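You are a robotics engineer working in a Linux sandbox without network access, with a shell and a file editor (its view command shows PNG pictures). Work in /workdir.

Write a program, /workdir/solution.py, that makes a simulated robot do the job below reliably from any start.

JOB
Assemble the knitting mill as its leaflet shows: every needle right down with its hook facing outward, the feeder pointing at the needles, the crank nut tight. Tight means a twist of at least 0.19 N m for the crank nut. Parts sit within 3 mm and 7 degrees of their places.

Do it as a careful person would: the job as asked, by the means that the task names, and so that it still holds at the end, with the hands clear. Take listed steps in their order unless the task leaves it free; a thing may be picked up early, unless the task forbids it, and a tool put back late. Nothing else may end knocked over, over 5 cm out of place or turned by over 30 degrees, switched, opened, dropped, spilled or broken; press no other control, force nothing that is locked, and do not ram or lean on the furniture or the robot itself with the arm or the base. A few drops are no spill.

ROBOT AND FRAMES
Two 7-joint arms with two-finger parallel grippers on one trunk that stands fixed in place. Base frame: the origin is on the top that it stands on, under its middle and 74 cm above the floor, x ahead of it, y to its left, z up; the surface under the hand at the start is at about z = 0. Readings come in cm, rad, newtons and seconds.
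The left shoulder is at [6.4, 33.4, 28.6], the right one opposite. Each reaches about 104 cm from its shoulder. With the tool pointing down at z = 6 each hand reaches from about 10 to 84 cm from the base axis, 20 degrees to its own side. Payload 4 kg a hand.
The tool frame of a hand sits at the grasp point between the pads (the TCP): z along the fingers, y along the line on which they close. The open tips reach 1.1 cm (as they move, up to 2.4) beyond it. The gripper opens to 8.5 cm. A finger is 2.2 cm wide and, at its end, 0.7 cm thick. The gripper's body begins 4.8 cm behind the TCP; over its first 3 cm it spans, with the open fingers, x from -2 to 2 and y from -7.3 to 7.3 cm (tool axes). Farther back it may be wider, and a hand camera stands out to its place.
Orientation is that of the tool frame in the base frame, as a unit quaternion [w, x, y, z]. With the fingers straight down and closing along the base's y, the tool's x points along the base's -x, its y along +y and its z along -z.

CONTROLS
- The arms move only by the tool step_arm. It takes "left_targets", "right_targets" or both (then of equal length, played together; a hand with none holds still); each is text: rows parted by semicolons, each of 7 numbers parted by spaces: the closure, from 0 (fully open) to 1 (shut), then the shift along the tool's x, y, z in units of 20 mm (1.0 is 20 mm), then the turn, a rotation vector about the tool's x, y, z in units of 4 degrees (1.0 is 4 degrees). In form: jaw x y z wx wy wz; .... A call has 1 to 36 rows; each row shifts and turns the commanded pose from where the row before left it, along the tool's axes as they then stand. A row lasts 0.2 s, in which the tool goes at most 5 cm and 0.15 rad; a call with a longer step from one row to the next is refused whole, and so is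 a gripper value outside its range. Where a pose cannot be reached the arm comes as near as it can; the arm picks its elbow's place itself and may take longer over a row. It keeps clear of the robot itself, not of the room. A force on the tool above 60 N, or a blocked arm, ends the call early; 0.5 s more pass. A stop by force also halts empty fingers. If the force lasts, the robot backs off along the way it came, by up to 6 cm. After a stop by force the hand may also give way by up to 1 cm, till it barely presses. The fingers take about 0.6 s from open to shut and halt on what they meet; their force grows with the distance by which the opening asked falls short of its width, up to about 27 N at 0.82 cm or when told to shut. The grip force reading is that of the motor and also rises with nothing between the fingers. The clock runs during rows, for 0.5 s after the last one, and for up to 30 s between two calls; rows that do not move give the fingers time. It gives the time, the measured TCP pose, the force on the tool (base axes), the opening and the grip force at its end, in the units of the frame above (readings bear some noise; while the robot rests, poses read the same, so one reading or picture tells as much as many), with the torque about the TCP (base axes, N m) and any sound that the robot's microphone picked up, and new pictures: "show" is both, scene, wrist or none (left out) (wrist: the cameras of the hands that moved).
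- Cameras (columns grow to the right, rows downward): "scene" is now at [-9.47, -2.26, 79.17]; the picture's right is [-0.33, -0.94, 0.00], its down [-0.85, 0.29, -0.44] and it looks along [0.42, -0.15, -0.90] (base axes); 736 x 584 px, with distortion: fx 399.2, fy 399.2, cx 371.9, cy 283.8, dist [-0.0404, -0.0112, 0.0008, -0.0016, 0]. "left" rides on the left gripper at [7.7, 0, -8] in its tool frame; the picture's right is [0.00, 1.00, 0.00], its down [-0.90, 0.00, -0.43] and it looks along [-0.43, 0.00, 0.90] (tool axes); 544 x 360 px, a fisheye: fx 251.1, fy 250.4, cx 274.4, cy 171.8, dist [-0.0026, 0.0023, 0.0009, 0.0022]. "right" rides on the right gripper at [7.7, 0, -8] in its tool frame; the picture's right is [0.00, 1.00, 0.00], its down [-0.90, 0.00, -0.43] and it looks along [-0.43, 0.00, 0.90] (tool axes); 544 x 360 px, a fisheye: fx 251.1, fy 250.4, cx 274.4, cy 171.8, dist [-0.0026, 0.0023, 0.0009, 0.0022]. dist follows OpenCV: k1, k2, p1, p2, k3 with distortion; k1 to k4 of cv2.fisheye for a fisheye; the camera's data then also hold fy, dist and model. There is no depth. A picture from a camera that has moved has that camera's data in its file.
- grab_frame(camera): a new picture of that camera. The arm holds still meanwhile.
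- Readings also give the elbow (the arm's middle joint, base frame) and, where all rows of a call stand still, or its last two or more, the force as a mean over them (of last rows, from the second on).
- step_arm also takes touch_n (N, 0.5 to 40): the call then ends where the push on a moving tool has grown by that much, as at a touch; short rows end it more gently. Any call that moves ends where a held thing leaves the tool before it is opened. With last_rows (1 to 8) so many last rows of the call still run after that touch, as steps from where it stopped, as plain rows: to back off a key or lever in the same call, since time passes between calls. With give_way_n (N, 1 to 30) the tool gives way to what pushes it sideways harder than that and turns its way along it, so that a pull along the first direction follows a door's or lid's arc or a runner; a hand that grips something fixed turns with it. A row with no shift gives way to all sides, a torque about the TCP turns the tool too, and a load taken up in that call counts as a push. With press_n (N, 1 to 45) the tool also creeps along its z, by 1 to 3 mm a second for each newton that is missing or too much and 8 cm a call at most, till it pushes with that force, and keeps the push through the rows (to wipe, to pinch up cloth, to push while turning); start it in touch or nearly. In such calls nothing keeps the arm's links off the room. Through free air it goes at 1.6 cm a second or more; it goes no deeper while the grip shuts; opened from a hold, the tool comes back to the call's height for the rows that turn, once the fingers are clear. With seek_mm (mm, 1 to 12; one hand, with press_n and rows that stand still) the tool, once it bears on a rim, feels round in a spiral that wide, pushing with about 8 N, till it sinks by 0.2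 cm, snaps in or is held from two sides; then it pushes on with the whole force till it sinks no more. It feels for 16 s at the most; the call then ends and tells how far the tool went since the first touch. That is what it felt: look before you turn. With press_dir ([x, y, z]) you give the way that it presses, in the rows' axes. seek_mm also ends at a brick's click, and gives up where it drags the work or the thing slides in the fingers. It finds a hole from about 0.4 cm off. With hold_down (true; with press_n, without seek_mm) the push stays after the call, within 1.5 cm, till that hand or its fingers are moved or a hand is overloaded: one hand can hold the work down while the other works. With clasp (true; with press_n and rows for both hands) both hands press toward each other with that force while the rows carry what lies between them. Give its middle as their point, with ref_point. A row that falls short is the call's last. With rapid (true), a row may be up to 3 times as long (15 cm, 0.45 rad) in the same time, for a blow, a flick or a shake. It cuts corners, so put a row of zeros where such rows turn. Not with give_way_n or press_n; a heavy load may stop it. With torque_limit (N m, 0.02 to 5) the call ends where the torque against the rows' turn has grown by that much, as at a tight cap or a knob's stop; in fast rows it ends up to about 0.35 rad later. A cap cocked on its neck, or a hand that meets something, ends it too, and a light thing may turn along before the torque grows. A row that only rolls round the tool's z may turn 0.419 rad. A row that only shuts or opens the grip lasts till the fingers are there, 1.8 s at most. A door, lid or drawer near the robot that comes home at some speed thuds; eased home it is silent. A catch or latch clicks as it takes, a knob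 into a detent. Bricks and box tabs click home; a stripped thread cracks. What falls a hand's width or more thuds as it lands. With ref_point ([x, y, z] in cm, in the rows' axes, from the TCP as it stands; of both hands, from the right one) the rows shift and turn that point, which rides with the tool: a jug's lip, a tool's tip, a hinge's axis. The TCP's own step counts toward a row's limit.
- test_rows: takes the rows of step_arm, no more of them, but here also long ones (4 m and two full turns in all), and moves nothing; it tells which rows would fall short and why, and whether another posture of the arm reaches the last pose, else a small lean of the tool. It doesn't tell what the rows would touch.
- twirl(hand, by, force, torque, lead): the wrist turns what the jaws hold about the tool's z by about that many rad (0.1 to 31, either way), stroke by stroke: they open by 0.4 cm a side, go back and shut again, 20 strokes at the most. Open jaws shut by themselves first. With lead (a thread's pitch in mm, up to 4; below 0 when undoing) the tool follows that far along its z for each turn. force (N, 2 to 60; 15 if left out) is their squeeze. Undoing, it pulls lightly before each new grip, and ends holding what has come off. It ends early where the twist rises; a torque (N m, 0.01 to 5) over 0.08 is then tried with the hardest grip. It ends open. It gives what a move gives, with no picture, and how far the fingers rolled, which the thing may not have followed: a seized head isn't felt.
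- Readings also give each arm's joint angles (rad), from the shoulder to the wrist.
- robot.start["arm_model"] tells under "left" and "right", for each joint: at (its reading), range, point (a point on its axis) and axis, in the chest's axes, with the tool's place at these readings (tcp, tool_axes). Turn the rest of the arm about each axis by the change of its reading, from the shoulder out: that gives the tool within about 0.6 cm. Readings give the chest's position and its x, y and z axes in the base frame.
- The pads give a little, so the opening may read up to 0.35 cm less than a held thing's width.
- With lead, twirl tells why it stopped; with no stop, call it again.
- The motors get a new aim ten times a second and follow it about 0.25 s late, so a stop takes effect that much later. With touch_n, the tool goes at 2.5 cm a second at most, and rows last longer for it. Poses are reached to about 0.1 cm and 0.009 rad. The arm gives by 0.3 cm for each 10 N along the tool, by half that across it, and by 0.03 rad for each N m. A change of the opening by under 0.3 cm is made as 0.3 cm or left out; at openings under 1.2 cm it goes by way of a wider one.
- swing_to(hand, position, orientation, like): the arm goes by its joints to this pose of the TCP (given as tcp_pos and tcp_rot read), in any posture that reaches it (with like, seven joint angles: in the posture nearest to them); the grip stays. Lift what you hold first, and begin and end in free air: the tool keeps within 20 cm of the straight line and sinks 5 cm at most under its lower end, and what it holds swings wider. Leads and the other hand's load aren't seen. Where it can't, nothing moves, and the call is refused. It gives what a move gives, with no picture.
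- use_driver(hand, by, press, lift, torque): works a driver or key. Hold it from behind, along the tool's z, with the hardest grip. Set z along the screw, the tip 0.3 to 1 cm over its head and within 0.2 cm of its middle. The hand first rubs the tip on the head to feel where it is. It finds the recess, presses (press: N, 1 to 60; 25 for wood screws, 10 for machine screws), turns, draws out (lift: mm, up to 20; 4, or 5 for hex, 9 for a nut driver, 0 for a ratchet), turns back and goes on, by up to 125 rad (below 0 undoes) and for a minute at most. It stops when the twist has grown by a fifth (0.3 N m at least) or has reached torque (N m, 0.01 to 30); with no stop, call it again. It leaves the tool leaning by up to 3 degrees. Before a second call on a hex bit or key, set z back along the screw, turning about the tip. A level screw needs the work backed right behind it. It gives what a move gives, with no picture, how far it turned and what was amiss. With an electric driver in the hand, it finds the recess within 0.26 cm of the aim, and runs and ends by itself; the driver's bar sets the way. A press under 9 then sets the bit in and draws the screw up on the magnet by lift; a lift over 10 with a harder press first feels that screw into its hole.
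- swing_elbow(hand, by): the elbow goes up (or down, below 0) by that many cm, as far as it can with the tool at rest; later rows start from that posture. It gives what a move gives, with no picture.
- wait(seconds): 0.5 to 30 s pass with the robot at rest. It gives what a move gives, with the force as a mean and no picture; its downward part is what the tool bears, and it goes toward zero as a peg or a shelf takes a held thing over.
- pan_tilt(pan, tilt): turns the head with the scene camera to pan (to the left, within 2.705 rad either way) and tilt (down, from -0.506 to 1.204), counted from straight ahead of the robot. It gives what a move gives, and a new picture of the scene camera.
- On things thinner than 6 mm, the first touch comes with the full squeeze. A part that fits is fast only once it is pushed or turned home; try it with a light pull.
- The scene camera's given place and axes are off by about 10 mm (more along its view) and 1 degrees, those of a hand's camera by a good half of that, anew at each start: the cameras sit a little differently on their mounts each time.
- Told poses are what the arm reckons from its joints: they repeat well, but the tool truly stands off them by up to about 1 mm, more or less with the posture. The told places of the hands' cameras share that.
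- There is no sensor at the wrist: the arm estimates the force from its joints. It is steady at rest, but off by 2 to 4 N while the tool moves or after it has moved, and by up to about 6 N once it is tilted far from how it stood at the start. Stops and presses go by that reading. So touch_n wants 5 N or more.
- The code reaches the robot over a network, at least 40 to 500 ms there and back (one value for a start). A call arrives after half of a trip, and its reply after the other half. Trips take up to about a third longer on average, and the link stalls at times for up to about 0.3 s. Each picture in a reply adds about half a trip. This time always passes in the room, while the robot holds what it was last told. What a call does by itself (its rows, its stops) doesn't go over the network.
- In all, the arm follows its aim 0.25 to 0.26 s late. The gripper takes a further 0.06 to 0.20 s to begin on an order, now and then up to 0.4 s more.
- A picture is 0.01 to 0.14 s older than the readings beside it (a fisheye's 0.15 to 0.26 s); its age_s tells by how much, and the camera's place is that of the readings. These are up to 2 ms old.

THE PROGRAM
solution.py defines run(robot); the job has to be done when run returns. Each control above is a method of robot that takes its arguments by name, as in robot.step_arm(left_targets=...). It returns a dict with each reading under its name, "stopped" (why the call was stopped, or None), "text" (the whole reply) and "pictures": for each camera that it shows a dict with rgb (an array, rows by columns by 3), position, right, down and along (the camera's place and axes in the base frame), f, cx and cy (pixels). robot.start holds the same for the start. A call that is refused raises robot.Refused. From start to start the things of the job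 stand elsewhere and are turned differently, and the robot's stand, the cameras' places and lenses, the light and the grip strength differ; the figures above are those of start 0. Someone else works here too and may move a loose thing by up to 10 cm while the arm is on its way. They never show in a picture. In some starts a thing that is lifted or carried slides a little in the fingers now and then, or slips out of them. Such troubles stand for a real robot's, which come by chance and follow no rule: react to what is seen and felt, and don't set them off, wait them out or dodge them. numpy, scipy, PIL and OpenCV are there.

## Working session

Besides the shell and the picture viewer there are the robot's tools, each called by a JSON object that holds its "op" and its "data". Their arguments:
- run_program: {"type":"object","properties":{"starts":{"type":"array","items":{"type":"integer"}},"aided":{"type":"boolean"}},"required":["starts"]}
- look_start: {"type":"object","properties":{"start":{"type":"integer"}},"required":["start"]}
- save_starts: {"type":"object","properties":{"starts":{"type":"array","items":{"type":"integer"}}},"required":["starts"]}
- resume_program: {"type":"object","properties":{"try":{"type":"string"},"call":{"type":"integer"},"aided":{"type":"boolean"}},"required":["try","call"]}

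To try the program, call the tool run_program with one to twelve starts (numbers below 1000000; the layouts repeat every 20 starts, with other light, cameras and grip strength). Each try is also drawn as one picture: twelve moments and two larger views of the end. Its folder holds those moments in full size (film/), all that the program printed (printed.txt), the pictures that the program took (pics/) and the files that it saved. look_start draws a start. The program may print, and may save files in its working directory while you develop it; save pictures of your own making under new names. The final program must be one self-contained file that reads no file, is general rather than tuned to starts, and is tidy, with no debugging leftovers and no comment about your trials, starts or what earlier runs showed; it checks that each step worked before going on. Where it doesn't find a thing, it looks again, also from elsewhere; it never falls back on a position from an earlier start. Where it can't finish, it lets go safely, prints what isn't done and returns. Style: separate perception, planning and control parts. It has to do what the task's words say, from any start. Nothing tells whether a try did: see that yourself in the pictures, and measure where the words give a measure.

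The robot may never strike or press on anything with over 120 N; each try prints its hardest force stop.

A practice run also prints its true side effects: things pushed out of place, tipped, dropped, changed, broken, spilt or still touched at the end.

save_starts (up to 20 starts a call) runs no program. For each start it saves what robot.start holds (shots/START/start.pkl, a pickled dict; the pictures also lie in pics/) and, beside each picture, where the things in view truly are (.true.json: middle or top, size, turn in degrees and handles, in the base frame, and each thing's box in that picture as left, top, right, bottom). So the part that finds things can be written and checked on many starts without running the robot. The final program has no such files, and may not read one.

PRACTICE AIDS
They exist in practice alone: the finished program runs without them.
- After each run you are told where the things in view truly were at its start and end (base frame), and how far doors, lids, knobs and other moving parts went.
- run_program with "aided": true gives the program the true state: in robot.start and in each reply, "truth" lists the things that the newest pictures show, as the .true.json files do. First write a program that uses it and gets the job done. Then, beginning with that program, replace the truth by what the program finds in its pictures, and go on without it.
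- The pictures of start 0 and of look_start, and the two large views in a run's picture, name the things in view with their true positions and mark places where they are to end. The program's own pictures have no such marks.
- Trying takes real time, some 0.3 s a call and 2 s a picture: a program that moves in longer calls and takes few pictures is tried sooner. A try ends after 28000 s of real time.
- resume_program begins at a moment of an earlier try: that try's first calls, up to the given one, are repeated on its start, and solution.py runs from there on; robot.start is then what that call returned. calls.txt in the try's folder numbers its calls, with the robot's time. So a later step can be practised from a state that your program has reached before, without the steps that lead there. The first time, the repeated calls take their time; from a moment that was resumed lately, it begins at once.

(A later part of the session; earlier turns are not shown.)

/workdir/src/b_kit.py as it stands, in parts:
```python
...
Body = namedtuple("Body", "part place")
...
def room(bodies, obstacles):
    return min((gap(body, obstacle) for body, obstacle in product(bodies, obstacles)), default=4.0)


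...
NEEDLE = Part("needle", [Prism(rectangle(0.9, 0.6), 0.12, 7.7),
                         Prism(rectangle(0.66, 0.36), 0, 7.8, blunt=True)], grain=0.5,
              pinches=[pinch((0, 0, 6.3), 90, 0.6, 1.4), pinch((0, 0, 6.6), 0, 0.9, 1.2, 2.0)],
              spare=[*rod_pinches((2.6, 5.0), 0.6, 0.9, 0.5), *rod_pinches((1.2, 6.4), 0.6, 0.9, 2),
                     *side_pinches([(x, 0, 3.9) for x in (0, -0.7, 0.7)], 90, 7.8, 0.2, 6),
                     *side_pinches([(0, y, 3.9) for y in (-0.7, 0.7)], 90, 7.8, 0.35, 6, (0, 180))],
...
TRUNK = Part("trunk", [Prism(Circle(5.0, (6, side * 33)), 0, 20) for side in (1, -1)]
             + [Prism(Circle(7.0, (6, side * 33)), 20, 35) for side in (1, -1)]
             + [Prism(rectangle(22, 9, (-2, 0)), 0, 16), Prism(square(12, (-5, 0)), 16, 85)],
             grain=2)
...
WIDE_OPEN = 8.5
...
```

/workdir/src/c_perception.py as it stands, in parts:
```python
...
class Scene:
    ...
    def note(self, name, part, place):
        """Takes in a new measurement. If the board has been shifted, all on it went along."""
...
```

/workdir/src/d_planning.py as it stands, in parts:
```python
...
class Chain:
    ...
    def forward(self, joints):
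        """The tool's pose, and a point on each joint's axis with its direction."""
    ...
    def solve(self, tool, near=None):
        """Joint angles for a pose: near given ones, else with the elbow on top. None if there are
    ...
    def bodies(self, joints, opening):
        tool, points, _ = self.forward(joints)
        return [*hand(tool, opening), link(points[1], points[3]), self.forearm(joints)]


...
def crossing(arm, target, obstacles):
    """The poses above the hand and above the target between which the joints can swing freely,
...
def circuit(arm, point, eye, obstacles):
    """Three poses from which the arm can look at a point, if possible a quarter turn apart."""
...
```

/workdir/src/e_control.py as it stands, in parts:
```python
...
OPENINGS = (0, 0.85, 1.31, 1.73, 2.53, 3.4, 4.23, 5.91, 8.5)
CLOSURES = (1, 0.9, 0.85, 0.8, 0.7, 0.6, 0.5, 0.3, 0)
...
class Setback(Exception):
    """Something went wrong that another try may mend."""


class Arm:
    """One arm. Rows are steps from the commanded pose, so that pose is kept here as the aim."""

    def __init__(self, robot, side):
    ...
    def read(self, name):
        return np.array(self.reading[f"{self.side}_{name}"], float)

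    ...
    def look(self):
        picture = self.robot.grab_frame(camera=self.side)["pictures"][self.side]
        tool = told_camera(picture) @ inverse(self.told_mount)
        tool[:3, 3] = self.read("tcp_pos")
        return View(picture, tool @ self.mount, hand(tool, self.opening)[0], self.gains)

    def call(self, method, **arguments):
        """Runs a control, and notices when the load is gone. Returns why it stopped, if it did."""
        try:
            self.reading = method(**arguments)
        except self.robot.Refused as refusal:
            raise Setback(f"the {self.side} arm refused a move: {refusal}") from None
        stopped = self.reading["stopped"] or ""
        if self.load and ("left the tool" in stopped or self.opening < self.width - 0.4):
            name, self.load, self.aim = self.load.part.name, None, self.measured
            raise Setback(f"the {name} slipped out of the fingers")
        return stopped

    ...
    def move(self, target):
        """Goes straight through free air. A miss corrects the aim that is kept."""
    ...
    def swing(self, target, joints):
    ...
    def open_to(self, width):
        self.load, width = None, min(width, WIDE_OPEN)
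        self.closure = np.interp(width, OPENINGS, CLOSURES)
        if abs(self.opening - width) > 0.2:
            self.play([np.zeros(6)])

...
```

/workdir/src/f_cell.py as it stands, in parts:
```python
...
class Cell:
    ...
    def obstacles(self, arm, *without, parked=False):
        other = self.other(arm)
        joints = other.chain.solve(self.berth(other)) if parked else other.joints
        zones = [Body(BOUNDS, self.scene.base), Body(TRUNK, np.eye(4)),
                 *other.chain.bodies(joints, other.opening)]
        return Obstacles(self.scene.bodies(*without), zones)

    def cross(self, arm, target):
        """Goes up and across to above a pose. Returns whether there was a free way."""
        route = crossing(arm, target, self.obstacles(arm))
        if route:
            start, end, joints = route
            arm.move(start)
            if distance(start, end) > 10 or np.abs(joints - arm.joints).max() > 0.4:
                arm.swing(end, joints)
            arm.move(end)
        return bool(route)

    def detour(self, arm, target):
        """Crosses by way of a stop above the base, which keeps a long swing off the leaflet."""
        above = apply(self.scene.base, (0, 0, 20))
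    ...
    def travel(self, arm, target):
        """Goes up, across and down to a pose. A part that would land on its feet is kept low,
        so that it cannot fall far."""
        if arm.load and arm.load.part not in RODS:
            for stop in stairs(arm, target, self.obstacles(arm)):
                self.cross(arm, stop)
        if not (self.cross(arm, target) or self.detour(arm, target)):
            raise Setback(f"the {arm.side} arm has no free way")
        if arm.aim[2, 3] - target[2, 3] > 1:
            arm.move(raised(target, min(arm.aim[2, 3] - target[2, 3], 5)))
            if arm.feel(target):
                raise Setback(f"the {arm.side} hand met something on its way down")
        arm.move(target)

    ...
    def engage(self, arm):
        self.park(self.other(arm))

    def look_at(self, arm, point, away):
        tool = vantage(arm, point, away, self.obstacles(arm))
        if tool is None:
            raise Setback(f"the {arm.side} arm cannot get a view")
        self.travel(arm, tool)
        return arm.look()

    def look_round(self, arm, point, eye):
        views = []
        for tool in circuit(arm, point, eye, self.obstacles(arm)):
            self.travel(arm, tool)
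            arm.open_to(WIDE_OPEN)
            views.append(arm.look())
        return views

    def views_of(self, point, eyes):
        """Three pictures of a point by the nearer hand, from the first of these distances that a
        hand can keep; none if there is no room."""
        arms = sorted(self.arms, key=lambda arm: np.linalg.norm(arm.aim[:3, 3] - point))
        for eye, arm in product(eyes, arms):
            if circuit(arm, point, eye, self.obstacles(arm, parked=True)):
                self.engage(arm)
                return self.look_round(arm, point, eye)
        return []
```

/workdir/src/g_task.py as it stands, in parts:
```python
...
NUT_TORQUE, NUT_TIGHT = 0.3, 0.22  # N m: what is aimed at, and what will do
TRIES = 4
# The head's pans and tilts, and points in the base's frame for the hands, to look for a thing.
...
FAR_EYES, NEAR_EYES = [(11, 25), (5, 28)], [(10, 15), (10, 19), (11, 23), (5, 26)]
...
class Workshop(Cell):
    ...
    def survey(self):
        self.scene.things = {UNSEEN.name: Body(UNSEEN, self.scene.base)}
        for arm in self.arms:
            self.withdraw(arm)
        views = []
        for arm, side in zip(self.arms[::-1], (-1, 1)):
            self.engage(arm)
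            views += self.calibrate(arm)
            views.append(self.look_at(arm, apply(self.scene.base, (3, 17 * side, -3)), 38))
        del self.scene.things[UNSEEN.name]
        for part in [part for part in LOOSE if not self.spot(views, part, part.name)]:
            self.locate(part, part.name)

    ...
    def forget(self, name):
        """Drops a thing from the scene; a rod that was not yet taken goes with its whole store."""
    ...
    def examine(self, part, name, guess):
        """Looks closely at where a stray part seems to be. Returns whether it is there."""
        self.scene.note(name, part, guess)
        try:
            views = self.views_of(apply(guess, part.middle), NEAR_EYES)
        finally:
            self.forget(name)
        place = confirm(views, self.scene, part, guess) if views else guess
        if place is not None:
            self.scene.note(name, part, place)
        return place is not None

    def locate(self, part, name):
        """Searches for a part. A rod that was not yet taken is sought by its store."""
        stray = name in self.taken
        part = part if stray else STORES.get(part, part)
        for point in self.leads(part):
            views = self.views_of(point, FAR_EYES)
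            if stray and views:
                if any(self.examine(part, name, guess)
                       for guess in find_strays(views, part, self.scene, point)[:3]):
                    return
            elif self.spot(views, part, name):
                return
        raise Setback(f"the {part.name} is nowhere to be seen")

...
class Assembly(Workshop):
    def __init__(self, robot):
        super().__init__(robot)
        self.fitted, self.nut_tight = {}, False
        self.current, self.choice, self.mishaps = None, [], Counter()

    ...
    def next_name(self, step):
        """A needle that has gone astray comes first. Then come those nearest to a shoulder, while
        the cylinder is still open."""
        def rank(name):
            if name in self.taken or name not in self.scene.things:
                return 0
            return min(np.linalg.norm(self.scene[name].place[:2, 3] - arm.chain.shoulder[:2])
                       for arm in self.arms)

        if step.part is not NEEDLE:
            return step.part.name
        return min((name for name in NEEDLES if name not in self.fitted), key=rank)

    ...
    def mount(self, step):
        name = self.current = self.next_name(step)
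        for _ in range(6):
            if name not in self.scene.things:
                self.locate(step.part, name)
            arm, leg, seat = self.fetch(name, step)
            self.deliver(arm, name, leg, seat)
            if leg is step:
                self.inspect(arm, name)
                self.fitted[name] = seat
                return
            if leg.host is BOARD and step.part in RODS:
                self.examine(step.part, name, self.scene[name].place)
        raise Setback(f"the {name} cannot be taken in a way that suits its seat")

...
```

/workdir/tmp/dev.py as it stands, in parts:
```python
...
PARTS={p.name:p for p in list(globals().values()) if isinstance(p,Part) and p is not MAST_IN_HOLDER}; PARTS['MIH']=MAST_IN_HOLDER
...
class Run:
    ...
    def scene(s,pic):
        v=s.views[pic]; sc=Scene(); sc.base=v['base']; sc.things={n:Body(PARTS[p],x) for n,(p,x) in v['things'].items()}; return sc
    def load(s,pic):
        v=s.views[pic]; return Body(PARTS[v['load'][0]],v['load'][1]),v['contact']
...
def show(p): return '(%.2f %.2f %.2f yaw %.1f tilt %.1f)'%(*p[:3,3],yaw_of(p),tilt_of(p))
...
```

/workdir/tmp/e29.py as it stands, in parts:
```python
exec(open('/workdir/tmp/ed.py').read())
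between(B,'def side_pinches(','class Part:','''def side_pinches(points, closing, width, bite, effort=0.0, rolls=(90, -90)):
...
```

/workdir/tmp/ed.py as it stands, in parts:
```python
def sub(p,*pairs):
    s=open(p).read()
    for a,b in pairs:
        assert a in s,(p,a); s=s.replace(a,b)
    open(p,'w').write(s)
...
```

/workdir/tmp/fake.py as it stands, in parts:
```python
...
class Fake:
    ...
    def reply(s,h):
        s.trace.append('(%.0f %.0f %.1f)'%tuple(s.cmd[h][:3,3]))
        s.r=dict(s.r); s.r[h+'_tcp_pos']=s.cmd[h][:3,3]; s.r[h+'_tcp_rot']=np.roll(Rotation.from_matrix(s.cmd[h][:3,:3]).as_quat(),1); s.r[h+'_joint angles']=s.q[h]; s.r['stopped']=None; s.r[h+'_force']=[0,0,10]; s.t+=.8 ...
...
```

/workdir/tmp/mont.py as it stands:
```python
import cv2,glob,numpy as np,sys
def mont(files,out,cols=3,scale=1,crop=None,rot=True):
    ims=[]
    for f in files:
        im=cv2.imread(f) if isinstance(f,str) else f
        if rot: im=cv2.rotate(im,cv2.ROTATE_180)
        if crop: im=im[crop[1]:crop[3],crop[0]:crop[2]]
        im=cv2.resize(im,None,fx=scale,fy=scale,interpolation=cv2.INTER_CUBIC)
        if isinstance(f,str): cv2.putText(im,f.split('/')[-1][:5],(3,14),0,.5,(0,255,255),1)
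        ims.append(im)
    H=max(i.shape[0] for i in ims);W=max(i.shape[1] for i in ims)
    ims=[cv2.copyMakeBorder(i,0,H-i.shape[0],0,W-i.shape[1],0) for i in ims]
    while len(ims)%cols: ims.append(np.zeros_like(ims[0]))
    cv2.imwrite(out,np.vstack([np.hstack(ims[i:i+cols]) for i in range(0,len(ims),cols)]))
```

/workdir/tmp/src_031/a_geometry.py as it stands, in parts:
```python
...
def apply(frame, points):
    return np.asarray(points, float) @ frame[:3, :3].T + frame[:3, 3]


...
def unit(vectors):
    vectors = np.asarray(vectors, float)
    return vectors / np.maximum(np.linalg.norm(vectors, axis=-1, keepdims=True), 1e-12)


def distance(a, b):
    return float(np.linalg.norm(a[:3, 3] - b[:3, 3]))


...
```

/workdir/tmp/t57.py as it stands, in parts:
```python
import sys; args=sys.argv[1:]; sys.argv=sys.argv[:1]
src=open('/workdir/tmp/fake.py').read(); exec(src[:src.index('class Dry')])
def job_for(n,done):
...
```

```bash
cd /workdir && cat lg | head -60; cat tmp/ed.py; cat tmp/debug_addon.py
```

```text
#!/bin/bash
# lg RUN [from to] [all]
f=$(ls -d /workdir/runs/$1*)/log.txt
awk -v a=${2:-0} -v b=${3:-99999} '$1 ~ /^[0-9]+$/ && $1>=a && $1<=b' $f | { if [ -z "$4" ]; then grep -v '   \. '; else grep -v '   \. pic'; fi; } | sed -E 's/^ *([0-9]+) +[0-9.]+ +/\1 /; s/ 0\.[0-9]s$//; s/-0\.00/0/g; s/ 0\.00/ 0/g; s/\[0\.00/[0/; s/([ [-])0\./\1./g; s/needle cylinder/cyl/; s/stopped by a touch: the push grew by as much as was asked/TOUCH/' | cut -c1-${W:-150}
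def sub(p,*pairs):
    s=open(p).read()
    for a,b in pairs:
        assert a in s,(p,a); s=s.replace(a,b)
    open(p,'w').write(s)
def between(p,a,b,new):
    s=open(p).read(); i=s.index(a); j=s.index(b,i) if b else len(s); open(p,'w').write(s[:i]+new+s[j:])
A,B,C,D,E,F,G=[__import__('glob').glob('/workdir/src/%s_*.py'%k)[0] for k in 'abcdefg']


# ---------------------------------------------------------------- development only
import pickle as _pk, base64 as _b64, time as _time, traceback as _tb
_RESUME = None
_STOP_AFTER = 99
_STEPS = list(STEPS); _LOG = []; _FITS = []; _CK = {}
_S = {'call': 0, 'pic': 0, 'depth': 0, 'time': 0.0}
def _show(p): return '(%.2f %.2f %.2f y%.1f t%.1f)' % (*p[:3, 3], yaw_of(p), tilt_of(p))
def _v(v, n=2): return '[' + ' '.join(f'{x:.{n}f}' for x in v) + ']'
def _log(s): _LOG.append(f"{_S['call']:4d} {_S['time']:6.1f} {s}")
class _Proxy:
    def __init__(s, r): s._r = r; s.start = r.start; s.Refused = r.Refused
    def __getattr__(s, name):
        f = getattr(s._r, name)
        def g(**k):
            try: r = f(**k)
            except s._r.Refused as e:
                _S['call'] += 1; _log(f'   . {name} REFUSED {e}'); raise
            _S['call'] += 1; _S['time'] = r.get('time', _S['time'])
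            side = k.get('hand') or k.get('camera') or ('left' if 'left_targets' in k else 'right')
            if name in ('grab_frame', 'pan_tilt'): _S['pic'] += 1; _log(f"   . pic {_S['pic']} {side if name == 'grab_frame' else 'scene'}")
            else:
                o = {a: b for a, b in k.items() if a in ('touch_n', 'press_n', 'seek_mm', 'by', 'torque')}
                snd = [l for l in r['text'].split('\n') if 'sound' in l.lower() or 'microphone' in l.lower() or 'rolled' in l]
                _log(f"   . {name[:5]} {side[0]} {o or ''} {_v(r[side+'_tcp_pos'])} F{_v(r[side+'_force'],0)} op{r[side+'_opening']} {(r['stopped'] or '')[:70]} {snd or ''}")
            return r
        return g
def _body(b): return (b.part.name if b.part is not MAST_IN_HOLDER else 'MIH', b.place)
_PARTS = {p.name: p for p in list(globals().values()) if isinstance(p, Part) and p is not MAST_IN_HOLDER}; _PARTS['MIH'] = MAST_IN_HOLDER
_View_init = View.__init__
def _vi(s, *a, **k): _View_init(s, *a, **k); s.index = _S['pic']
View.__init__ = _vi
_look = Arm.look
def _lk(s):
    v = _look(s); job = _S['job']
    _FITS.append(dict(kind='view', pic=v.index, call=_S['call'], side=s.side, camera=v.camera, gains=s.gains, tool=v.tool, opening=s.opening, base=job.scene.base,
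                      things={n: _body(b) for n, b in job.scene.things.items()}, load=_body(s.load) if s.load else None, contact=s.contact))
    return v
Arm.look = _lk
_fit = fit
def _wrap_fit(name):
    f = globals()[name]
    def g(view, *a, **k):
        _S['depth'] += 1; t = _time.process_time()
        try: r = f(view, *a, **k)
        finally: _S['depth'] -= 1
        if isinstance(view, list): view = view[-1]
        if _S['depth'] == 0:
            if name == 'track': part, guess = a[0][a[1]]
            elif name == 'refit': part, guess = a[1], a[2]
            elif name == 'sight_base': part, guess = BASE, a[0]
            elif name == 'held': part, guess = a[0].part, view.tool @ a[0].place
            elif name == 'fit': part, guess = a[0], a[1]
            else: part, guess = a[0], None
            for x in (r if isinstance(r, list) else [r]):
                if name == 'held':
                    if x is None: _log(' held NONE'); continue
                    q = _fit([view], part, x, [], (0.001,) * 6, reaches=(1.5,)); x = q._replace(place=x)
                d = ''
                if guess is not None:
                    ax = view.tool @ a[1] if name == 'held' else pose(guess[:3, 3])
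                    d = 'd' + _v(untwist(inverse(ax) @ x.place @ inverse(guess) @ ax))
                _log(f' {name} p{view.index} {part.name} q{x.quality:.2f} n{x.count} {_show(x.place)} {d} {_time.process_time()-t:.1f}s')
                _FITS.append(dict(kind=name, pic=view.index, part=_body(Body(part, x.place))[0], place=x.place, guess=guess, q=x.quality))
            if isinstance(r, list) and not r and view.index > 8: _log(f' {name} p{view.index} {part.name} none')
        return r
    globals()[name] = g
for _n in _WRAPPED if '_WRAPPED' in globals() else ('fit', 'track', 'held', 'find', 'refit', 'sight_base', 'find_fallen'):
    if _n in globals(): _wrap_fit(_n)
def _wrap2(name):
    f = globals()[name]
    def g(views, *a):
        _S['depth'] += 1; t = _time.process_time()
        try: r = f(views, *a)
        finally: _S['depth'] -= 1
        part = a[0] if name == 'find_strays' else a[1]; L = r if isinstance(r, list) else [] if r is None else [r]
        _log(f' {name} p{views[0].index} {part.name} ' + ' '.join(_v(apply(x, part.middle), 1) + 'up' + _v(x[2, :3], 1) + 'x' + _v(x[:2, 0], 1) for x in L[:3]) + f' {_time.process_time()-t:.0f}s')
        _FITS.append(dict(kind=name, pic=views[0].index, pics=[v.index for v in views], part=part.name, arg=a[2], result=r, place=L[0] if L else np.eye(4)))
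        return r
    globals()[name] = g
_wrap2('find_strays'); _wrap2('confirm')
_cm = camera_mount
def camera_mount(v, s, m):
    r = _cm(v, s, m); _log(f' mount d{_v(untwist(inverse(m) @ r[0]))} base {_show(r[1])} misfit {r[2]:.1f}'); return r
_plan = Assembly.plan
def _pl(s, name, step, *a, **k):
    t = _time.process_time(); r = _plan(s, name, step, *a, **k); tool = s.scene[name].place @ r[1].tool
    _log(f'plan {name} {r[0].side} w{r[1].width} lean{180-tilt_of(tool):.0f} at {_v(tool[:3,3],1)} cam{_v(tool[:2,0],1)} to {r[2].host.name} {_v(r[3][:2,3],0)} seat{yaw_of(r[3]):.0f}/{tilt_of(r[3]):.0f} {_time.process_time()-t:.1f}s'); return r
Assembly.plan = _pl
_SB = Setback.__init__
def _sb(s, *a): _SB(s, *a); _log(f'SETBACK {a[0]}')
Setback.__init__ = _sb
def _state(job):
    seats = {n: [(i, j) for i, st in enumerate(_STEPS) for j, x in enumerate(st.seats) if x is seat][0] for n, seat in job.fitted.items()}
    return dict(S={k: _S[k] for k in ('call', 'pic', 'time')}, base=job.scene.base, things={n: _body(b) for n, b in job.scene.things.items()}, fitted=seats, taken=set(job.taken), tight=job.nut_tight, current=job.current,
                start=_S['start'], arms=[dict(mount=a.mount, gains=a.gains, aim=a.aim, closure=a.closure, width=a.width, contact=a.contact, load=_body(a.load) if a.load else None) for a in job.arms])
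_mount = Assembly.mount
class _Stop(BaseException): pass
def _mt(s, step):
    _CK[_S['call']] = _state(s); _log(f'== CHECKPOINT step {len(s.fitted)} {step.part.name}')
    if len(s.fitted) >= _STOP_AFTER: raise _Stop()
    return _mount(s, step)
Assembly.mount = _mt
_rec = Assembly.recover
def _rc(s, *a):
    _CK[_S['call']] = _state(s); _log('== CHECKPOINT recover'); return _rec(s, *a)
Assembly.recover = _rc
_init = Assembly.__init__
def _in(s, robot):
    _S['job'] = s; now = robot.start
    if _RESUME:
        st = _pk.loads(_b64.b64decode(_RESUME)); robot.start = st['start']
    _S['start'] = {k: v for k, v in robot.start.items() if k != 'pictures'}
    _S['start']['pictures'] = {c: {k: v for k, v in p.items() if k != 'rgb'} for c, p in robot.start['pictures'].items()}
    _init(s, robot)
    if _RESUME:
        _S.update(st['S']); s.scene.base = st['base']; s.scene.things = {n: Body(_PARTS[p], x) for n, (p, x) in st['things'].items()}
        s.fitted = {n: _STEPS[i].seats[j] for n, (i, j) in st['fitted'].items()}
        for a, d in zip(s.arms, st['arms']):
            a.__dict__.update(d); a.reading = now
            if a.load: a.load = Body(_PARTS[a.load[0]], a.load[1])
        s.survey = lambda: None; s.find_base = lambda: s.scene.base; s.taken = st.get('taken', set(s.fitted)); s.nut_tight = st.get('tight', len(s.fitted) > 3); s.current = st.get('current')
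Assembly.__init__ = _in
_run = run
def run(robot):
    t = _time.time()
    try: _run(_Proxy(robot))
    except _Stop: pass
    except Exception: e = _tb.format_exc(); _log(e); print(e[-120:])
    finally:
        _CK[_S['call']] = _state(_S['job'])
        _log(f'END wall {_time.time()-t:.0f}s cpu {_time.process_time():.0f}s')
        open('log.txt', 'w').write('\n'.join(_LOG) + '\n'); _pk.dump(dict(fits=_FITS, ck=_CK), open('debug.pkl', 'wb'))
        print(_LOG[-1], 'fitted', len(_S['job'].fitted), 'setbacks', sum('SETBACK' in l for l in _LOG))
```

```bash
cd /workdir && W=190 ./lg 032 218 228 all; echo ......; W=190 ./lg 032 252 258 all; echo .....; W=190 ./lg 032 400 406 all
```

```text
218 . step_ l  [21.45 -10.00 18.13] F[-2 -0 1] op8.53  
220 . swing l  [22.71 -14.52 18.09] F[-1 0 3] op8.53  
222 . swing l  [18.19 -15.72 18.11] F[-0 1 3] op8.53  
223 find_strays p56 needle [27.3 -29.2 3.5]up[-1.0 -.0 -.0]x[.0 -.0] [19.3 -14.4 5.0]up[-.0 -.0 1.0]x[.7 .7] [26.1 -27.8 5.0]up[-1.0 .0 -.0]x[-.0 .0] 6s
224 . swing_to REFUSED it found no way there; nothing moved
224 SETBACK the left arm refused a move: it found no way there; nothing moved
224 == CHECKPOINT recover
224 == CHECKPOINT step 7 needle
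225 . swing l  [18.17 -19.00 18.13] F[-1 1 1] op8.53  
227 . swing l  [21.47 -15.76 18.10] F[-1 1 1] op8.53  
......
253 . swing l  [29.58 -29.23 14.38] F[-2 1 1] op8.53  
255 . swing l  [27.00 3.54 24.33] F[-2 1 0] op8.53  
256 . swing l  [26.99 3.54 24.32] F[1 0 1] op8.53  
256 SETBACK the left arm has no free way
256 GAVE UP
256 == CHECKPOINT recover
256 == CHECKPOINT step 8 needle
256 plan needle 5 left w0.6 lean0 at [21.0 -24.9 8.4] cam[.0 -1.0] to cyl [4 -2] seat-30/0
257 . step_ l  [27.00 3.54 24.31] F[1 0 1] op1.76  
258 . swing l  [21.00 -24.89 14.42] F[1 1 1] op1.76  
.....
400 . step_ l {'touch_n': 8} [38.94 30.66 3.84] F[-2 -0 1] op2.44  
401 fit p114 feeder mast q0.83 n86 (38.86 37.62 1.72 y-179.1 t90.0) d[.01 .07 0 .03 0 .14]
402 . step_ l  [38.94 30.66 3.85] F[-2 -0 1] op1.2  
403 . step_ l  [38.96 30.61 8.85] F[-2 -0 -1] op1.2  
404 . swing_to REFUSED it found no way there; nothing moved
404 SETBACK the left arm refused a move: it found no way there; nothing moved
404 == CHECKPOINT recover
405 . step_ l  [38.92 30.64 12.77] F[0 -0 -2] op1.2  
406 . swing l  [38.86 28.71 12.74] F[-0 1 3] op1.2  
```

```bash
cd /workdir && ls runs | tail -8; d=$(ls -d runs/032*); ls $d | head -20; grep -nE "^ *(222|224|255|256|403|404|406)\b" $d/calls.txt | cut -c1-420; grep -l "REFUSED" runs/*/log.txt; grep -h "REFUSED" runs/*/log.txt | cut -c1-200
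```

```text
028_start182
028_start184
028_start187
028_start190
029_start190
030_start184
031_start161
032_start184
calls.txt
debug.pkl
film
film.png
log.txt
pics
printed.txt
solution.py
222:222 697.6 s swing_to
224:224 707.5 s swing_to
255:255 828.3 s swing_to
256:256 830.7 s step_arm
403:403 1190.0 s step_arm
404:404 1198.9 s swing_to
406:406 1203.1 s step_arm
runs/032_start184/log.txt
 224  697.6    . swing_to REFUSED it found no way there; nothing moved
 404 1187.2    . swing_to REFUSED it found no way there; nothing moved
```

```bash
cd /workdir && cat tmp/dev.py | head -80; cat tmp/fake.py; cat tmp/x_drop2.py
```

```text
import sys,glob,json,pickle,time
sys.path.insert(0,'/workdir/tmp')
for _f in sorted(glob.glob('/workdir/src/[a-z]_*.py')): exec(compile(open(_f).read(),_f,'exec'))
from mont import mont
np.set_printoptions(precision=2,suppress=True,linewidth=160)
MOUNT=from_axes([[0,1,0],[-.9026,0,-.4305],[-.4305,0,.9026]],[7.7,0,-8])
PARTS={p.name:p for p in list(globals().values()) if isinstance(p,Part) and p is not MAST_IN_HOLDER}; PARTS['MIH']=MAST_IN_HOLDER
def load_pic(f):
    c=json.load(open(f.replace('.png','.json'))); c['rgb']=cv2.imread(f)[...,::-1]; return c
def load_view(f,corr=np.eye(4),opening=8.5):
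    c=load_pic(f); cam=told_camera(c)
    return View(c,cam@corr,hand(cam@inverse(MOUNT),opening)[0] if c['model']=='fisheye' else None)
class Run:
    def __init__(s,r):
        s.dir=glob.glob(f'/workdir/runs/{r}*')[0]; d=pickle.load(open(s.dir+'/debug.pkl','rb')); s.fits,s.ck=d['fits'],d['ck']
        s.views={v['pic']:v for v in s.fits if v['kind']=='view'}
        s.files=sorted(f for f in glob.glob(s.dir+'/pics/*.png') if not f.split('/')[-1].startswith('000_'))
    def file(s,pic):
        v=s.views[pic]
        for f in s.files:
            if v['side'] in f.split('/')[-1]:
                c=json.load(open(f.replace('.png','.json')))
                if abs(np.linalg.norm(np.array(c['position'])-v['tool'][:3,3])-11.1)<.4 and np.linalg.norm(np.array(c['position'])-(v['tool']@MOUNT)[:3,3])<.2:
                    yield f
    def view(s,pic):
        v=s.views[pic]; k=sorted(s.views).index(pic); hand_files=[f for f in s.files if 'scene' not in f.split('/')[-1]]
        f=hand_files[k-len(s.views)]
        return View(load_pic(f),v['camera'],hand(v['tool'],v['opening'])[0],v.get('gains',1.))
    def scene(s,pic):
        v=s.views[pic]; sc=Scene(); sc.base=v['base']; sc.things={n:Body(PARTS[p],x) for n,(p,x) in v['things'].items()}; return sc
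    def load(s,pic):
        v=s.views[pic]; return Body(PARTS[v['load'][0]],v['load'][1]),v['contact']
    def draw(s,pic,zoom=2,box=None):
        view=s.view(pic); sc=s.scene(pic); last={}
        for f in s.fits:
            if f['kind']!='view' and f['pic']==pic: last[f['part']]=f
        items=[]
        for n,f in last.items():
            o=[b for b in sc.screens() if b.part is not UNSEEN and not (b.part.name==PARTS[n].name and distance(b.place,f['place'])<2)]+[Body(PARTS[m],g['place']) for m,g in last.items() if g['kind']=='held' and m!=n]
            items.append((PARTS[n],f['place'],[] if f['kind']=='held' else o))
        im=overlay(view,items,zoom)
        if box: im=im[box[1]*zoom:box[3]*zoom,box[0]*zoom:box[2]*zoom].copy()
        cv2.putText(im,str(pic),(3,14),0,.5,(0,255,255),1); return im
def overlay(view,items,zoom=2,box=None):
    im=cv2.resize(np.ascontiguousarray(view.picture['rgb'][...,::-1]),None,fx=zoom,fy=zoom,interpolation=cv2.INTER_CUBIC); allp=[]
    for part,place,others in items:
        l,a=view.edges(part,place,others)
        if not len(l): continue
        p,n=view.normals(place,l,a); o=view.edge_offsets(p,n,1.5); allp.append(p)
        for u,e in zip(p,o): cv2.circle(im,tuple(np.round((u+.5)*zoom-.5).astype(int)),1,(0,255,0) if abs(e)<.7 else (0,0,255) if np.isfinite(e) else (255,0,255),-1)
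    if box and allp:
        p=np.vstack(allp); c=(p.min(0)+p.max(0))/2*zoom
        im=cv2.getRectSubPix(im,(box,box),tuple(np.round(c)+.5))
    return im
def show(p): return '(%.2f %.2f %.2f yaw %.1f tilt %.1f)'%(*p[:3,3],yaw_of(p),tilt_of(p))
def truth(s):
    T={}
    for c in ('scene','left','right'):
        for t in json.load(open(f'/workdir/shots/{s}/pics/000_{c}.true.json'))['things']: T.setdefault(t['name'],t)
    m=T['feeder mast']['centre']; T['disc']=np.array([m[0]-13.9,m[1]-3,4.3]); return T
def zoomed(r,pic,point,rad=40,z=6,draw=True,g=.7):
    v=r.view(pic); c=np.round(v.project(np.array([point]))[0]).astype(int); c=np.clip(c,rad,[544-rad,360-rad])
    box=(c[0]-rad,c[1]-rad,c[0]+rad,c[1]+rad)
    if draw: im=r.draw(pic,z,box)
    else: im=cv2.resize(np.ascontiguousarray(v.picture['rgb'][box[1]:box[3],box[0]:box[2],::-1]),None,fx=z,fy=z,interpolation=cv2.INTER_CUBIC)
    return (255*(im/255.)**g).astype(np.uint8)
exec(open('/workdir/tmp/dev.py').read())
import os
def layout(s):
    f=f'/workdir/tmp/layout{s}.pkl'
    if os.path.exists(f): return pickle.load(open(f,'rb'))
    T=truth(s); v=load_view(f'shots/{s}/pics/000_scene.png'); sc=Scene(); sc.base=find(v,BASE,sc)[0].place
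    base=pose(T['disc']); fix=base@inverse(sc.base); L={'base':base}
    for p in (RING,CYLINDER,CRANK,NUT,FEEDER):
        r=find(v,p,sc)
        if p.name in T: c=T[p.name]['centre']; yaw=yaw_of(r[0].place) if r else 0; x=pose(c[:2]+[1.1],yaw)@shift(*(-p.middle*[1,1,0]))
        else: x=fix@r[0].place; x=pose([*x[:2,3],1.1],yaw_of(x))
        L[p.name]=x
    L[RACK.name]=base@shift(-3.8,-28.5,-3.2); L[HOLDER.name]=base@shift(13.9,3,-3.2)
    pickle.dump(L,open(f,'wb')); return L
class Fake:
    class Refused(Exception): pass
    def __init__(s,n):
        s.start=pickle.load(open(f'/workdir/shots/{n}/start.pkl','rb')); s.r=dict(s.start); s.t=0; s.notes=[]
        ch=from_axes(s.start['chest axes'],s.start['chest position']); s.ch={h:Chain(s.start['arm_model'][h],ch) for h in ('left','right')}
        s.q={h:np.array(s.start[h+'_joint angles']) for h in s.ch}; s.cmd={h:s.ch[h].forward(s.q[h])[0] for h in s.ch}
    trace=[]
    def reply(s,h):
        s.trace.append('(%.0f %.0f %.1f)'%tuple(s.cmd[h][:3,3]))
        s.r=dict(s.r); s.r[h+'_tcp_pos']=s.cmd[h][:3,3]; s.r[h+'_tcp_rot']=np.roll(Rotation.from_matrix(s.cmd[h][:3,:3]).as_quat(),1); s.r[h+'_joint angles']=s.q[h]; s.r['stopped']=None; s.r[h+'_force']=[0,0,10]; s.t+=.8; return s.r
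    def step_arm(s,**k):
        h='left' if 'left_targets' in k else 'right'
        if 'press_n' in k: s.cmd[h]=raised(s.cmd[h],-s.sink); s.t+=3
        for row in k[h+'_targets'].split(';'):
            v=np.array(row.split(),float); s.cmd[h]=s.cmd[h]@twist(np.r_[v[1:4]*2,v[4:]*4]); s.t+=max(.2,np.linalg.norm(v[1:4])*2/2.5 if 'touch_n' in k else 0)
            q=s.ch[h].solve(s.cmd[h],s.q[h])
            if q is None: s.notes.append(f'rows at limit {h} {show(s.cmd[h])} {s.q[h]}')
            else: s.q[h]=q
        s.r[h+'_opening']=float(np.interp(v[0],CLOSURES[::-1],OPENINGS[::-1])) if v[0]<1 else s.width
        return s.reply(h)
    def swing_to(s,hand,position,orientation,like):
        s.t+=max(2,np.abs(np.array(like)-s.q[hand]).max()/.3); s.q[hand]=np.array(like); s.cmd[hand]=pose(position); s.cmd[hand][:3,:3]=Rotation.from_quat(np.roll(orientation,-1)).as_matrix(); return s.reply(hand)
    def swing_elbow(s,hand,by):
        c=s.ch[hand]; q=s.q[hand]; z0=c.forward(q)[1][3,2]
        for _ in range(300):
            f,p,a=c.forward(q); n=np.linalg.svd(np.c_[np.cross(a,f[:3,3]-p),30*a].T)[2][-1]
            q=c.solve(s.cmd[hand],max((q+.02*n,q-.02*n),key=lambda x:c.forward(x)[1][3,2]))
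            if q is None: break
            s.q[hand]=q
            if c.forward(q)[1][3,2]>z0+by: break
        return s.reply(hand)
class Dry(Assembly):
    def find_base(s): return s.L['base']
    def calibrate(s,arm):
        c=circuit(arm,apply(s.scene.base,BASE.middle),24,s.obstacles(arm)); assert len(c)==3
        for t in c: s.travel(arm,t)
        return []
    def spot(s,view,p,name):
        s.register(name,p,s.L[p.name]); return True
    def deliver(s,arm,*a):
        s.robot.sink=2; s.robot.trace=[]; t=s.robot.t; super().deliver(arm,*a)
        if 'V' in os.environ: print(a[0],f'{s.robot.t-t:.0f}s',' '.join(s.robot.trace))
    def measure_source(s,v,n): return 0
    def sight(s,arm,step,seat): s.robot.sink=step.entry+.8; return s.goal(arm,step,seat)
    def tighten(s): s.robot.t+=150
    def inspect(s,*a): pass
    def plumb(s,*a): pass
    def plan(s,name,step):
        r=super().plan(name,step); s.robot.width=r[1].width
        s.out.append(f'{r[0].side[0]}{180-tilt_of(s.scene[name].place@r[1].tool):.0f}'+('e' if r[1].width==.9 else '')+('' if r[2] is step else '*')); return r
Arm.look=lambda s: None
if __name__=='__main__':
  for n in map(int,sys.argv[1:]):
    f=Fake(n); j=Dry(f); j.L=layout(n); j.out=[]; t=time.time()
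    try: j.build(); j.retire(); res='ok'
    except Setback as e: res='FAIL '+str(e)
    print(n,res,' '.join(j.out),f'sim {f.t:.0f}s cpu {time.time()-t:.0f}s',len(f.notes),f.notes[:1],flush=True)

STEPS[:] = STEPS[:6] + STEPS[4:7] + STEPS[-2:-1]
_ins = Assembly.insert
_DROPPED = set()
def _i(s, arm, step, seat):
    if s.current in _DROPPED: return _ins(s, arm, step, seat)
    _DROPPED.add(s.current); rng = np.random.default_rng(int(_S['time'] * 10) + SEED)
    start, end, joints = crossing(arm, raised(s.goal(arm, step, seat), step.entry + 1.3), s.obstacles(arm))
    arm.move(start)
    q = arm.joints + rng.uniform(0.05, 0.8) * (joints - arm.joints); arm.swing(arm.chain.forward(q)[0], q)
    go = np.r_[(end[:2, 3] - start[:2, 3]) / max(np.linalg.norm(end[:2, 3] - start[:2, 3]), 1), 0]
    arm.load = None; arm.closure = np.interp(arm.width + 1.0, OPENINGS, CLOSURES)
    v = rng.choice([.1, .5, 1, 2.1]); arm.follow(pose(go * 2 * v) @ arm.aim, v); arm.shut()
    raise Setback('injected drop')
Assembly.insert = _i
_bd = Assembly.build
def _b(s):
    s.scene.base = s.find_base()
    for step in STEPS[len(s.fitted):]:
        try: s.persist(s.mount, step)
        except Setback: _log('GAVE UP'); s.fitted[s.current] = STEPS[0].seats[0]; s.recover()
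Assembly.build = _b
SEED = 0
```

```bash
cd /workdir && cat > tmp/t58.py <<'EOF'
import os; os.chdir('/workdir')
exec(open('/workdir/tmp/fake.py').read().split("class Dry")[0])
def restore(run,call,n):
    r=Run(run); st=r.ck[call]; f=Fake(n); j=Assembly(f)
    j.scene.base=st['base']; j.scene.things={k:Body(PARTS[p],x) for k,(p,x) in st['things'].items()}; j.taken=st['taken']; j.current=st['current']
    for a,d in zip(j.arms,st['arms']):
        a.__dict__.update(d)
        if a.load: a.load=Body(PARTS[a.load[0]],a.load[1])
        f.cmd[a.side]=a.aim; f.q[a.side]=a.chain.solve(a.aim); f.r[a.side+'_opening']=float(np.interp(a.closure,CLOSURES[::-1],OPENINGS[::-1])) if a.closure<1 else a.width; f.width=a.width
        f.reply(a.side)
    for a in j.arms: a.reading=f.r
    return r,j,f
def report(arm,route):
    s,e,q=route; q0=arm.chain.solve(s,arm.joints)
    P=np.array([arm.chain.forward(x)[0][:3,3] for x in np.linspace(q0,q,30)]); d=unit(P[-1]-P[0])
    print(show(s),show(e),'\n',q0,q,'dev',np.linalg.norm(np.cross(P-P[0],d),axis=1).max().round(1),'sink',(min(P[0,2],P[-1,2])-P[:,2].min()).round(1))
    B=[min(room(arm.chain.bodies(x,8.5)[i:i+1],[Body(TRUNK,np.eye(4))]) for x in np.linspace(q0,q,12)) for i in range(4)]; print(' trunk room',np.round(B,1))
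if __name__=='__main__':
    r,j,f=restore('032',224,4); arm=j.arms[0]
    print(arm.chain.limits.T)
    g=[x for x in r.fits if x['kind']=='find_strays' and x['pic']==56][0]['result'][0]; j.scene.note(j.current,NEEDLE,g); p=apply(g,NEEDLE.middle)
    for eye in NEAR_EYES:
        c=circuit(arm,p,eye,j.obstacles(arm,parked=True))
        if c: report(arm,crossing(arm,c[0],j.obstacles(arm))); break
    r,j,f=restore('032',404,4); arm=j.arms[0]; print(show(arm.aim))
EOF
python tmp/t58.py; W=200 ./lg 032 394 420
```

```text
[[-3.05 -2.2  -3.05  0.03 -3.05 -2.04 -3.05]
 [ 3.05  2.2   3.05  2.53  3.05  2.04  3.05]]
(18.16 -15.70 18.10 yaw 0.0 tilt 180.0) (27.28 -31.50 14.51 yaw 0.0 tilt 180.0) 
 [1.32 0.57 0.   1.5  0.   1.07 0.77] [1.25 1.06 0.   0.63 0.   1.45 0.32] dev 1.2 sink 0.0
 trunk room [ 3.8  1.8 -5.4  4. ]
(38.94 30.64 8.72 yaw -89.2 tilt 135.0)
395 confirm p110 feeder mast [38.9 32.6 1.7]up[.0 -1.0 -.0]x[-1.0 -.0] 1s
395 plan feeder mast left w1.2 lean45 at [38.9 30.6 3.7] cam[-.0 .7] to board [-8 29] seat90/0 1.2s
398 fit p113 feeder mast q0.85 n71 (38.85 37.55 1.71 y-179.3 t90.0) d[0 .03 0 .01 0 .26]
401 fit p114 feeder mast q0.83 n86 (38.86 37.62 1.72 y-179.1 t90.0) d[.01 .07 0 .03 0 .14]
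404 SETBACK the left arm refused a move: it found no way there; nothing moved
404 == CHECKPOINT recover
411 == CHECKPOINT step 9 feeder mast
411 plan feeder mast left w1.2 lean0 at [38.9 26.6 9.1] cam[1.0 .0] to base [0 9] seat180/0
415 fit p115 feeder mast q0.79 n56 (38.86 26.59 1.11 y-179.7 t0.1) d[-.03 0 0 .03 -.08 .05]
418 fit p116 feeder mast q0.92 n86 (38.86 26.60 1.11 y-179.6 t0.0) d[0 .01 0 .02 .08 .13]
```

```bash
cd /workdir && W=200 ./lg 032 330 356 all | cut -c1-170
```

```text
330 . step_ l  [29.55 11.08 16.36] F[1 -0 1] op0.0  
330 SETBACK injected drop
330 == CHECKPOINT recover
331 . step_ l  [29.55 11.08 16.36] F[0 -0 1] op1.81  
332 . step_ l  [29.52 11.10 18.13] F[-1 -0 1] op1.81  
332 == CHECKPOINT step 9 feeder mast
333 . step_ l  [29.52 7.73 18.07] F[-0 -1 2] op1.81  
334 . step_ l  [29.52 7.76 18.08] F[-0 -0 2] op8.53  
336 . swing l  [32.80 11.07 18.14] F[1 1 2] op8.53  
338 . swing l  [29.53 14.38 18.07] F[-1 0 3] op8.53  
339 find_strays p91 feeder mast [30.7 11.8 5.9]up[.0 -1.0 -.3]x[.0 -1.0] 8s
340 . step_ l  [30.71 14.11 12.91] F[0 -0 1] op8.53  
342 . swing l  [31.87 13.83 12.93] F[-2 0 1] op8.53  
344 . swing l  [32.73 12.95 12.96] F[-0 -1 0] op8.53  
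345 confirm p94 feeder mast [29.7 11.8 6.3]up[.0 1.0 .3]x[.0 -1.0] 1s
345 plan feeder mast left w1.2 lean18 at [33.5 11.9 7.2] cam[-1.0 -.0] to board [12 34] seat-0/90 2.7s
346 . step_ l  [32.72 12.95 12.97] F[-1 -1 0] op2.39  
347 . swing l  [33.55 11.95 13.18] F[-1 1 1] op2.39  
348 fit p97 feeder mast q0.98 n99 (34.31 11.96 4.84 y-87.1 t72.4) d[-.02 .03 -.02 -.01 .07 .08]
349 . step_ l  [33.41 11.94 11.19] F[-1 0 2] op2.39  
350 . step_ l {'touch_n': 8} [33.46 11.97 7.21] F[0 -1 3] op2.39  
351 fit p98 feeder mast q0.93 n154 (34.30 11.98 4.83 y-87.2 t72.4) d[-.01 .02 -.01 .10 .04 -.04]
352 . step_ l  [33.48 11.97 7.23] F[0 -0 3] op1.2  
353 . step_ l  [33.41 12.03 10.18] F[2 -1 1] op1.2  
354 . swing l  [38.98 27.60 9.96] F[-0 1 3] op0.0 stopped (left hand): the held thing left the tool; the commanded pose  
354 SETBACK the feeder mast slipped out of the fingers
354 == CHECKPOINT recover
355 . step_ l  [38.98 27.55 9.95] F[0 1 3] op1.81  
356 . step_ l  [39.04 27.50 18.15] F[-2 2 2] op1.81  
356 == CHECKPOINT step 9 feeder mast
```

```bash
cd /workdir && cp -r src tmp/src_032 && cat > tmp/e30.py <<'EOF'
exec(open('/workdir/tmp/ed.py').read())
sub(E,('''    """Something went wrong that another try may mend."""
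''','''    """Something went wrong that another try may mend."""


class NoWay(Setback):
    """The arm cannot get to where it was to go."""
'''),
('raise Setback(f"the {self.side} arm refused a move: {refusal}") from None','raise NoWay(f"the {self.side} arm refused a move: {refusal}") from None'))
sub(F,('''        route = crossing(arm, target, self.obstacles(arm))
        if route:
            start, end, joints = route
            arm.move(start)
            if distance(start, end) > 10 or np.abs(joints - arm.joints).max() > 0.4:
                arm.swing(end, joints)
            arm.move(end)
        return bool(route)
''','''        route = crossing(arm, target, self.obstacles(arm))
        with suppress(NoWay):
            if route:
                start, end, joints = route
                arm.move(start)
                if distance(start, end) > 10 or np.abs(joints - arm.joints).max() > 0.4:
                    arm.swing(end, joints)
                arm.move(end)
                return True
        return False
'''),
('raise Setback(f"the {arm.side} arm has no free way")','raise NoWay(f"the {arm.side} arm has no free way")'),
('raise Setback(f"the {arm.side} arm cannot get a view")','raise NoWay(f"the {arm.side} arm cannot get a view")'),
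('''            self.travel(arm, tool)
            arm.open_to(WIDE_OPEN)
            views.append(arm.look())
        return views
''','''            with suppress(NoWay):
                self.travel(arm, tool)
                arm.open_to(WIDE_OPEN)
                views.append(arm.look())
        return views
'''),
('''        """Three pictures of a point by the nearer hand, from the first of these distances that a
        hand can keep; none if there is no room."""''','''        """Pictures of a point from several sides by the nearer hand, from the first of these
        distances that a hand can keep; none if there is no room."""'''),
('''                self.engage(arm)
                return self.look_round(arm, point, eye)
''','''                self.engage(arm)
                views = self.look_round(arm, point, eye)
                if len(views) > 1:
                    return views
'''))
sub(G,('TRIES = 4','TRIES = 6'),
('''        self.fitted, self.nut_tight = {}, False
''','''        self.fitted, self.blocked, self.nut_tight = {}, set(), False
'''),
('''        """A needle that has gone astray comes first. Then come those nearest to a shoulder, while
        the cylinder is still open."""
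        def rank(name):
''','''        """A needle that has gone astray comes first, unless it is boxed in. Then come those
        nearest to a shoulder, while the cylinder is still open."""
        def rank(name):
            if name in self.blocked:
                return np.inf
'''),
('''        self.forget(name)
        raise Setback(f"neither hand can take the {name}")''','''        self.blocked.add(name)
        raise Setback(f"neither hand can take the {name}")'''),
('''        name = self.current = self.next_name(step)
''','''        name = self.current = self.next_name(step)
        if name in self.blocked:
            self.blocked.remove(name)
            self.reconsider(name)
'''),
('''    def locate(self, part, name):''','''    def reconsider(self, name):
        """Takes a new look at a part where it was last seen, and forgets it if it isn't there."""
        if name in self.taken and name in self.scene.things:
            self.examine(self.scene[name].part, name, self.scene[name].place)
        else:
            self.forget(name)

    def locate(self, part, name):'''),
('''                self.examine(step.part, name, self.scene[name].place)
        raise''','''                self.reconsider(name)
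        raise'''))
EOF
python tmp/e30.py && sed -i 's/circuit(arm,apply(s.scene.base,BASE.middle),24,/circuit(arm,apply(s.scene.base,BASE.middle),(6.2,23.3),/' tmp/fake.py && cat tmp/t57.py && cat tmp/x_mess.py
```

```text
import sys; args=sys.argv[1:]; sys.argv=sys.argv[:1]
src=open('/workdir/tmp/fake.py').read(); exec(src[:src.index('class Dry')])
def job_for(n,done):
    j=Assembly(Fake(n)); L=layout(n); j.scene.base=L['base']
    for p in LOOSE: j.register(p.name,p,L[p.name])
    for a in j.arms:
        a.aim=j.berth(a); a.reading=dict(a.reading); a.reading[a.side+'_joint angles']=a.chain.solve(a.aim)
    for st in STEPS[:done]:
        name=j.next_name(st); seat=j.free_seats(st)[0]; j.scene.note(name,st.part,j.scene[st.host.name].place@seat); j.fitted[name]=seat; j.taken.add(name)
    return j
def trial(seed):
    rng=np.random.default_rng(seed); n=seed%20; kind=args[0]
    done={'needle':int(rng.integers(4,16)),'mast':16,'nut':3,'crank':2,'feeder':17}[kind]
    j=job_for(n,done); st=STEPS[done]; name=j.next_name(st); part=st.part; j.taken.add(name); j.forget(name)
    box={'needle':((-13,-36),(13,-2)),'mast':((-8,0),(16,18)),'feeder':((-8,-8),(16,18))}.get(kind,((-10,-32),(16,-4)))
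    while True:
        xy=rng.uniform(*box); roll=rng.choice([90,-90,90,-90,0,180] if part in RODS else [90,-90])
        p=j.scene.settled(part,j.scene.base@pose((*xy,0),rng.uniform(0,360))@turn(y=90)@turn(z=roll)@pose(-part.middle))
        if room([Body(part,p)],j.scene.bodies())>-0.02: break
    j.scene.note(name,part,p); out=f'{seed} L{n} ({xy[0]:.0f},{xy[1]:.0f},{p[2,3]:.0f}) room{room([Body(part,p)],[b for b in j.scene.screens(name) if b.part is not RACK or p[2,3]<2.5]):.1f}:'; t=time.time()
    for _ in range(5):
        try: arm,g,leg,seat=j.plan(name,st)
        except Setback: out+=' FAIL'; break
        tool=j.scene[name].place@g.tool
        to=j.scene[leg.host.name].place@seat
        out+=f" {arm.side[0]}:w{g.width}/{180-tilt_of(tool):.0f}>{'seat' if leg is st else leg.host.name[:5]}{tilt_of(to):.0f}"
        if leg is st: break
        j.scene.note(name,part,j.scene.settled(part,to) if leg.host is BOARD else to)
    return out+f' {time.time()-t:.0f}s'
if __name__=='__main__':
    from multiprocessing import Pool
    with Pool(2) as p: print('\n'.join(p.map(trial,range(int(args[1]),int(args[2])),1)))

STEPS[:] = STEPS[:5] + STEPS[-2:]
_bd = Assembly.build
def _mess(s):
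    for part, pt, w in ((CRANK, (2.04, 0, .75), 6.39), (NUT, (0, 0, .75), 2.4), (FEEDER, (1.05, 0, .75), 4.23)):
        name = s.current = part.name
        for rnd in range(2):
            gs = grasps([pinch(pt, 0, w, 0.68)], (-30, 30, -35, 35, -40, 40))
            s.plan = lambda n, st: (s.plan_leg(n, s.interim(n, part, (78, -78)), gs) or s.plan_leg(n, s.interim(n, part), grasps([*part.pinches, *part.spare], LEANS)))
            try:
                arm, leg, seat = s.fetch(name, None); _log(f'MESS {name} {_show(s.scene.base @ seat)}'); s.deliver(arm, name, leg, seat); arm.look()
            except Setback: s.recover()
            finally: del s.plan
            if name not in s.scene.things or not upright(s.scene[name].place): break
    for part in (CRANK, NUT, FEEDER): s.forget(part.name)
    _bd(s)
Assembly.build = _mess
```

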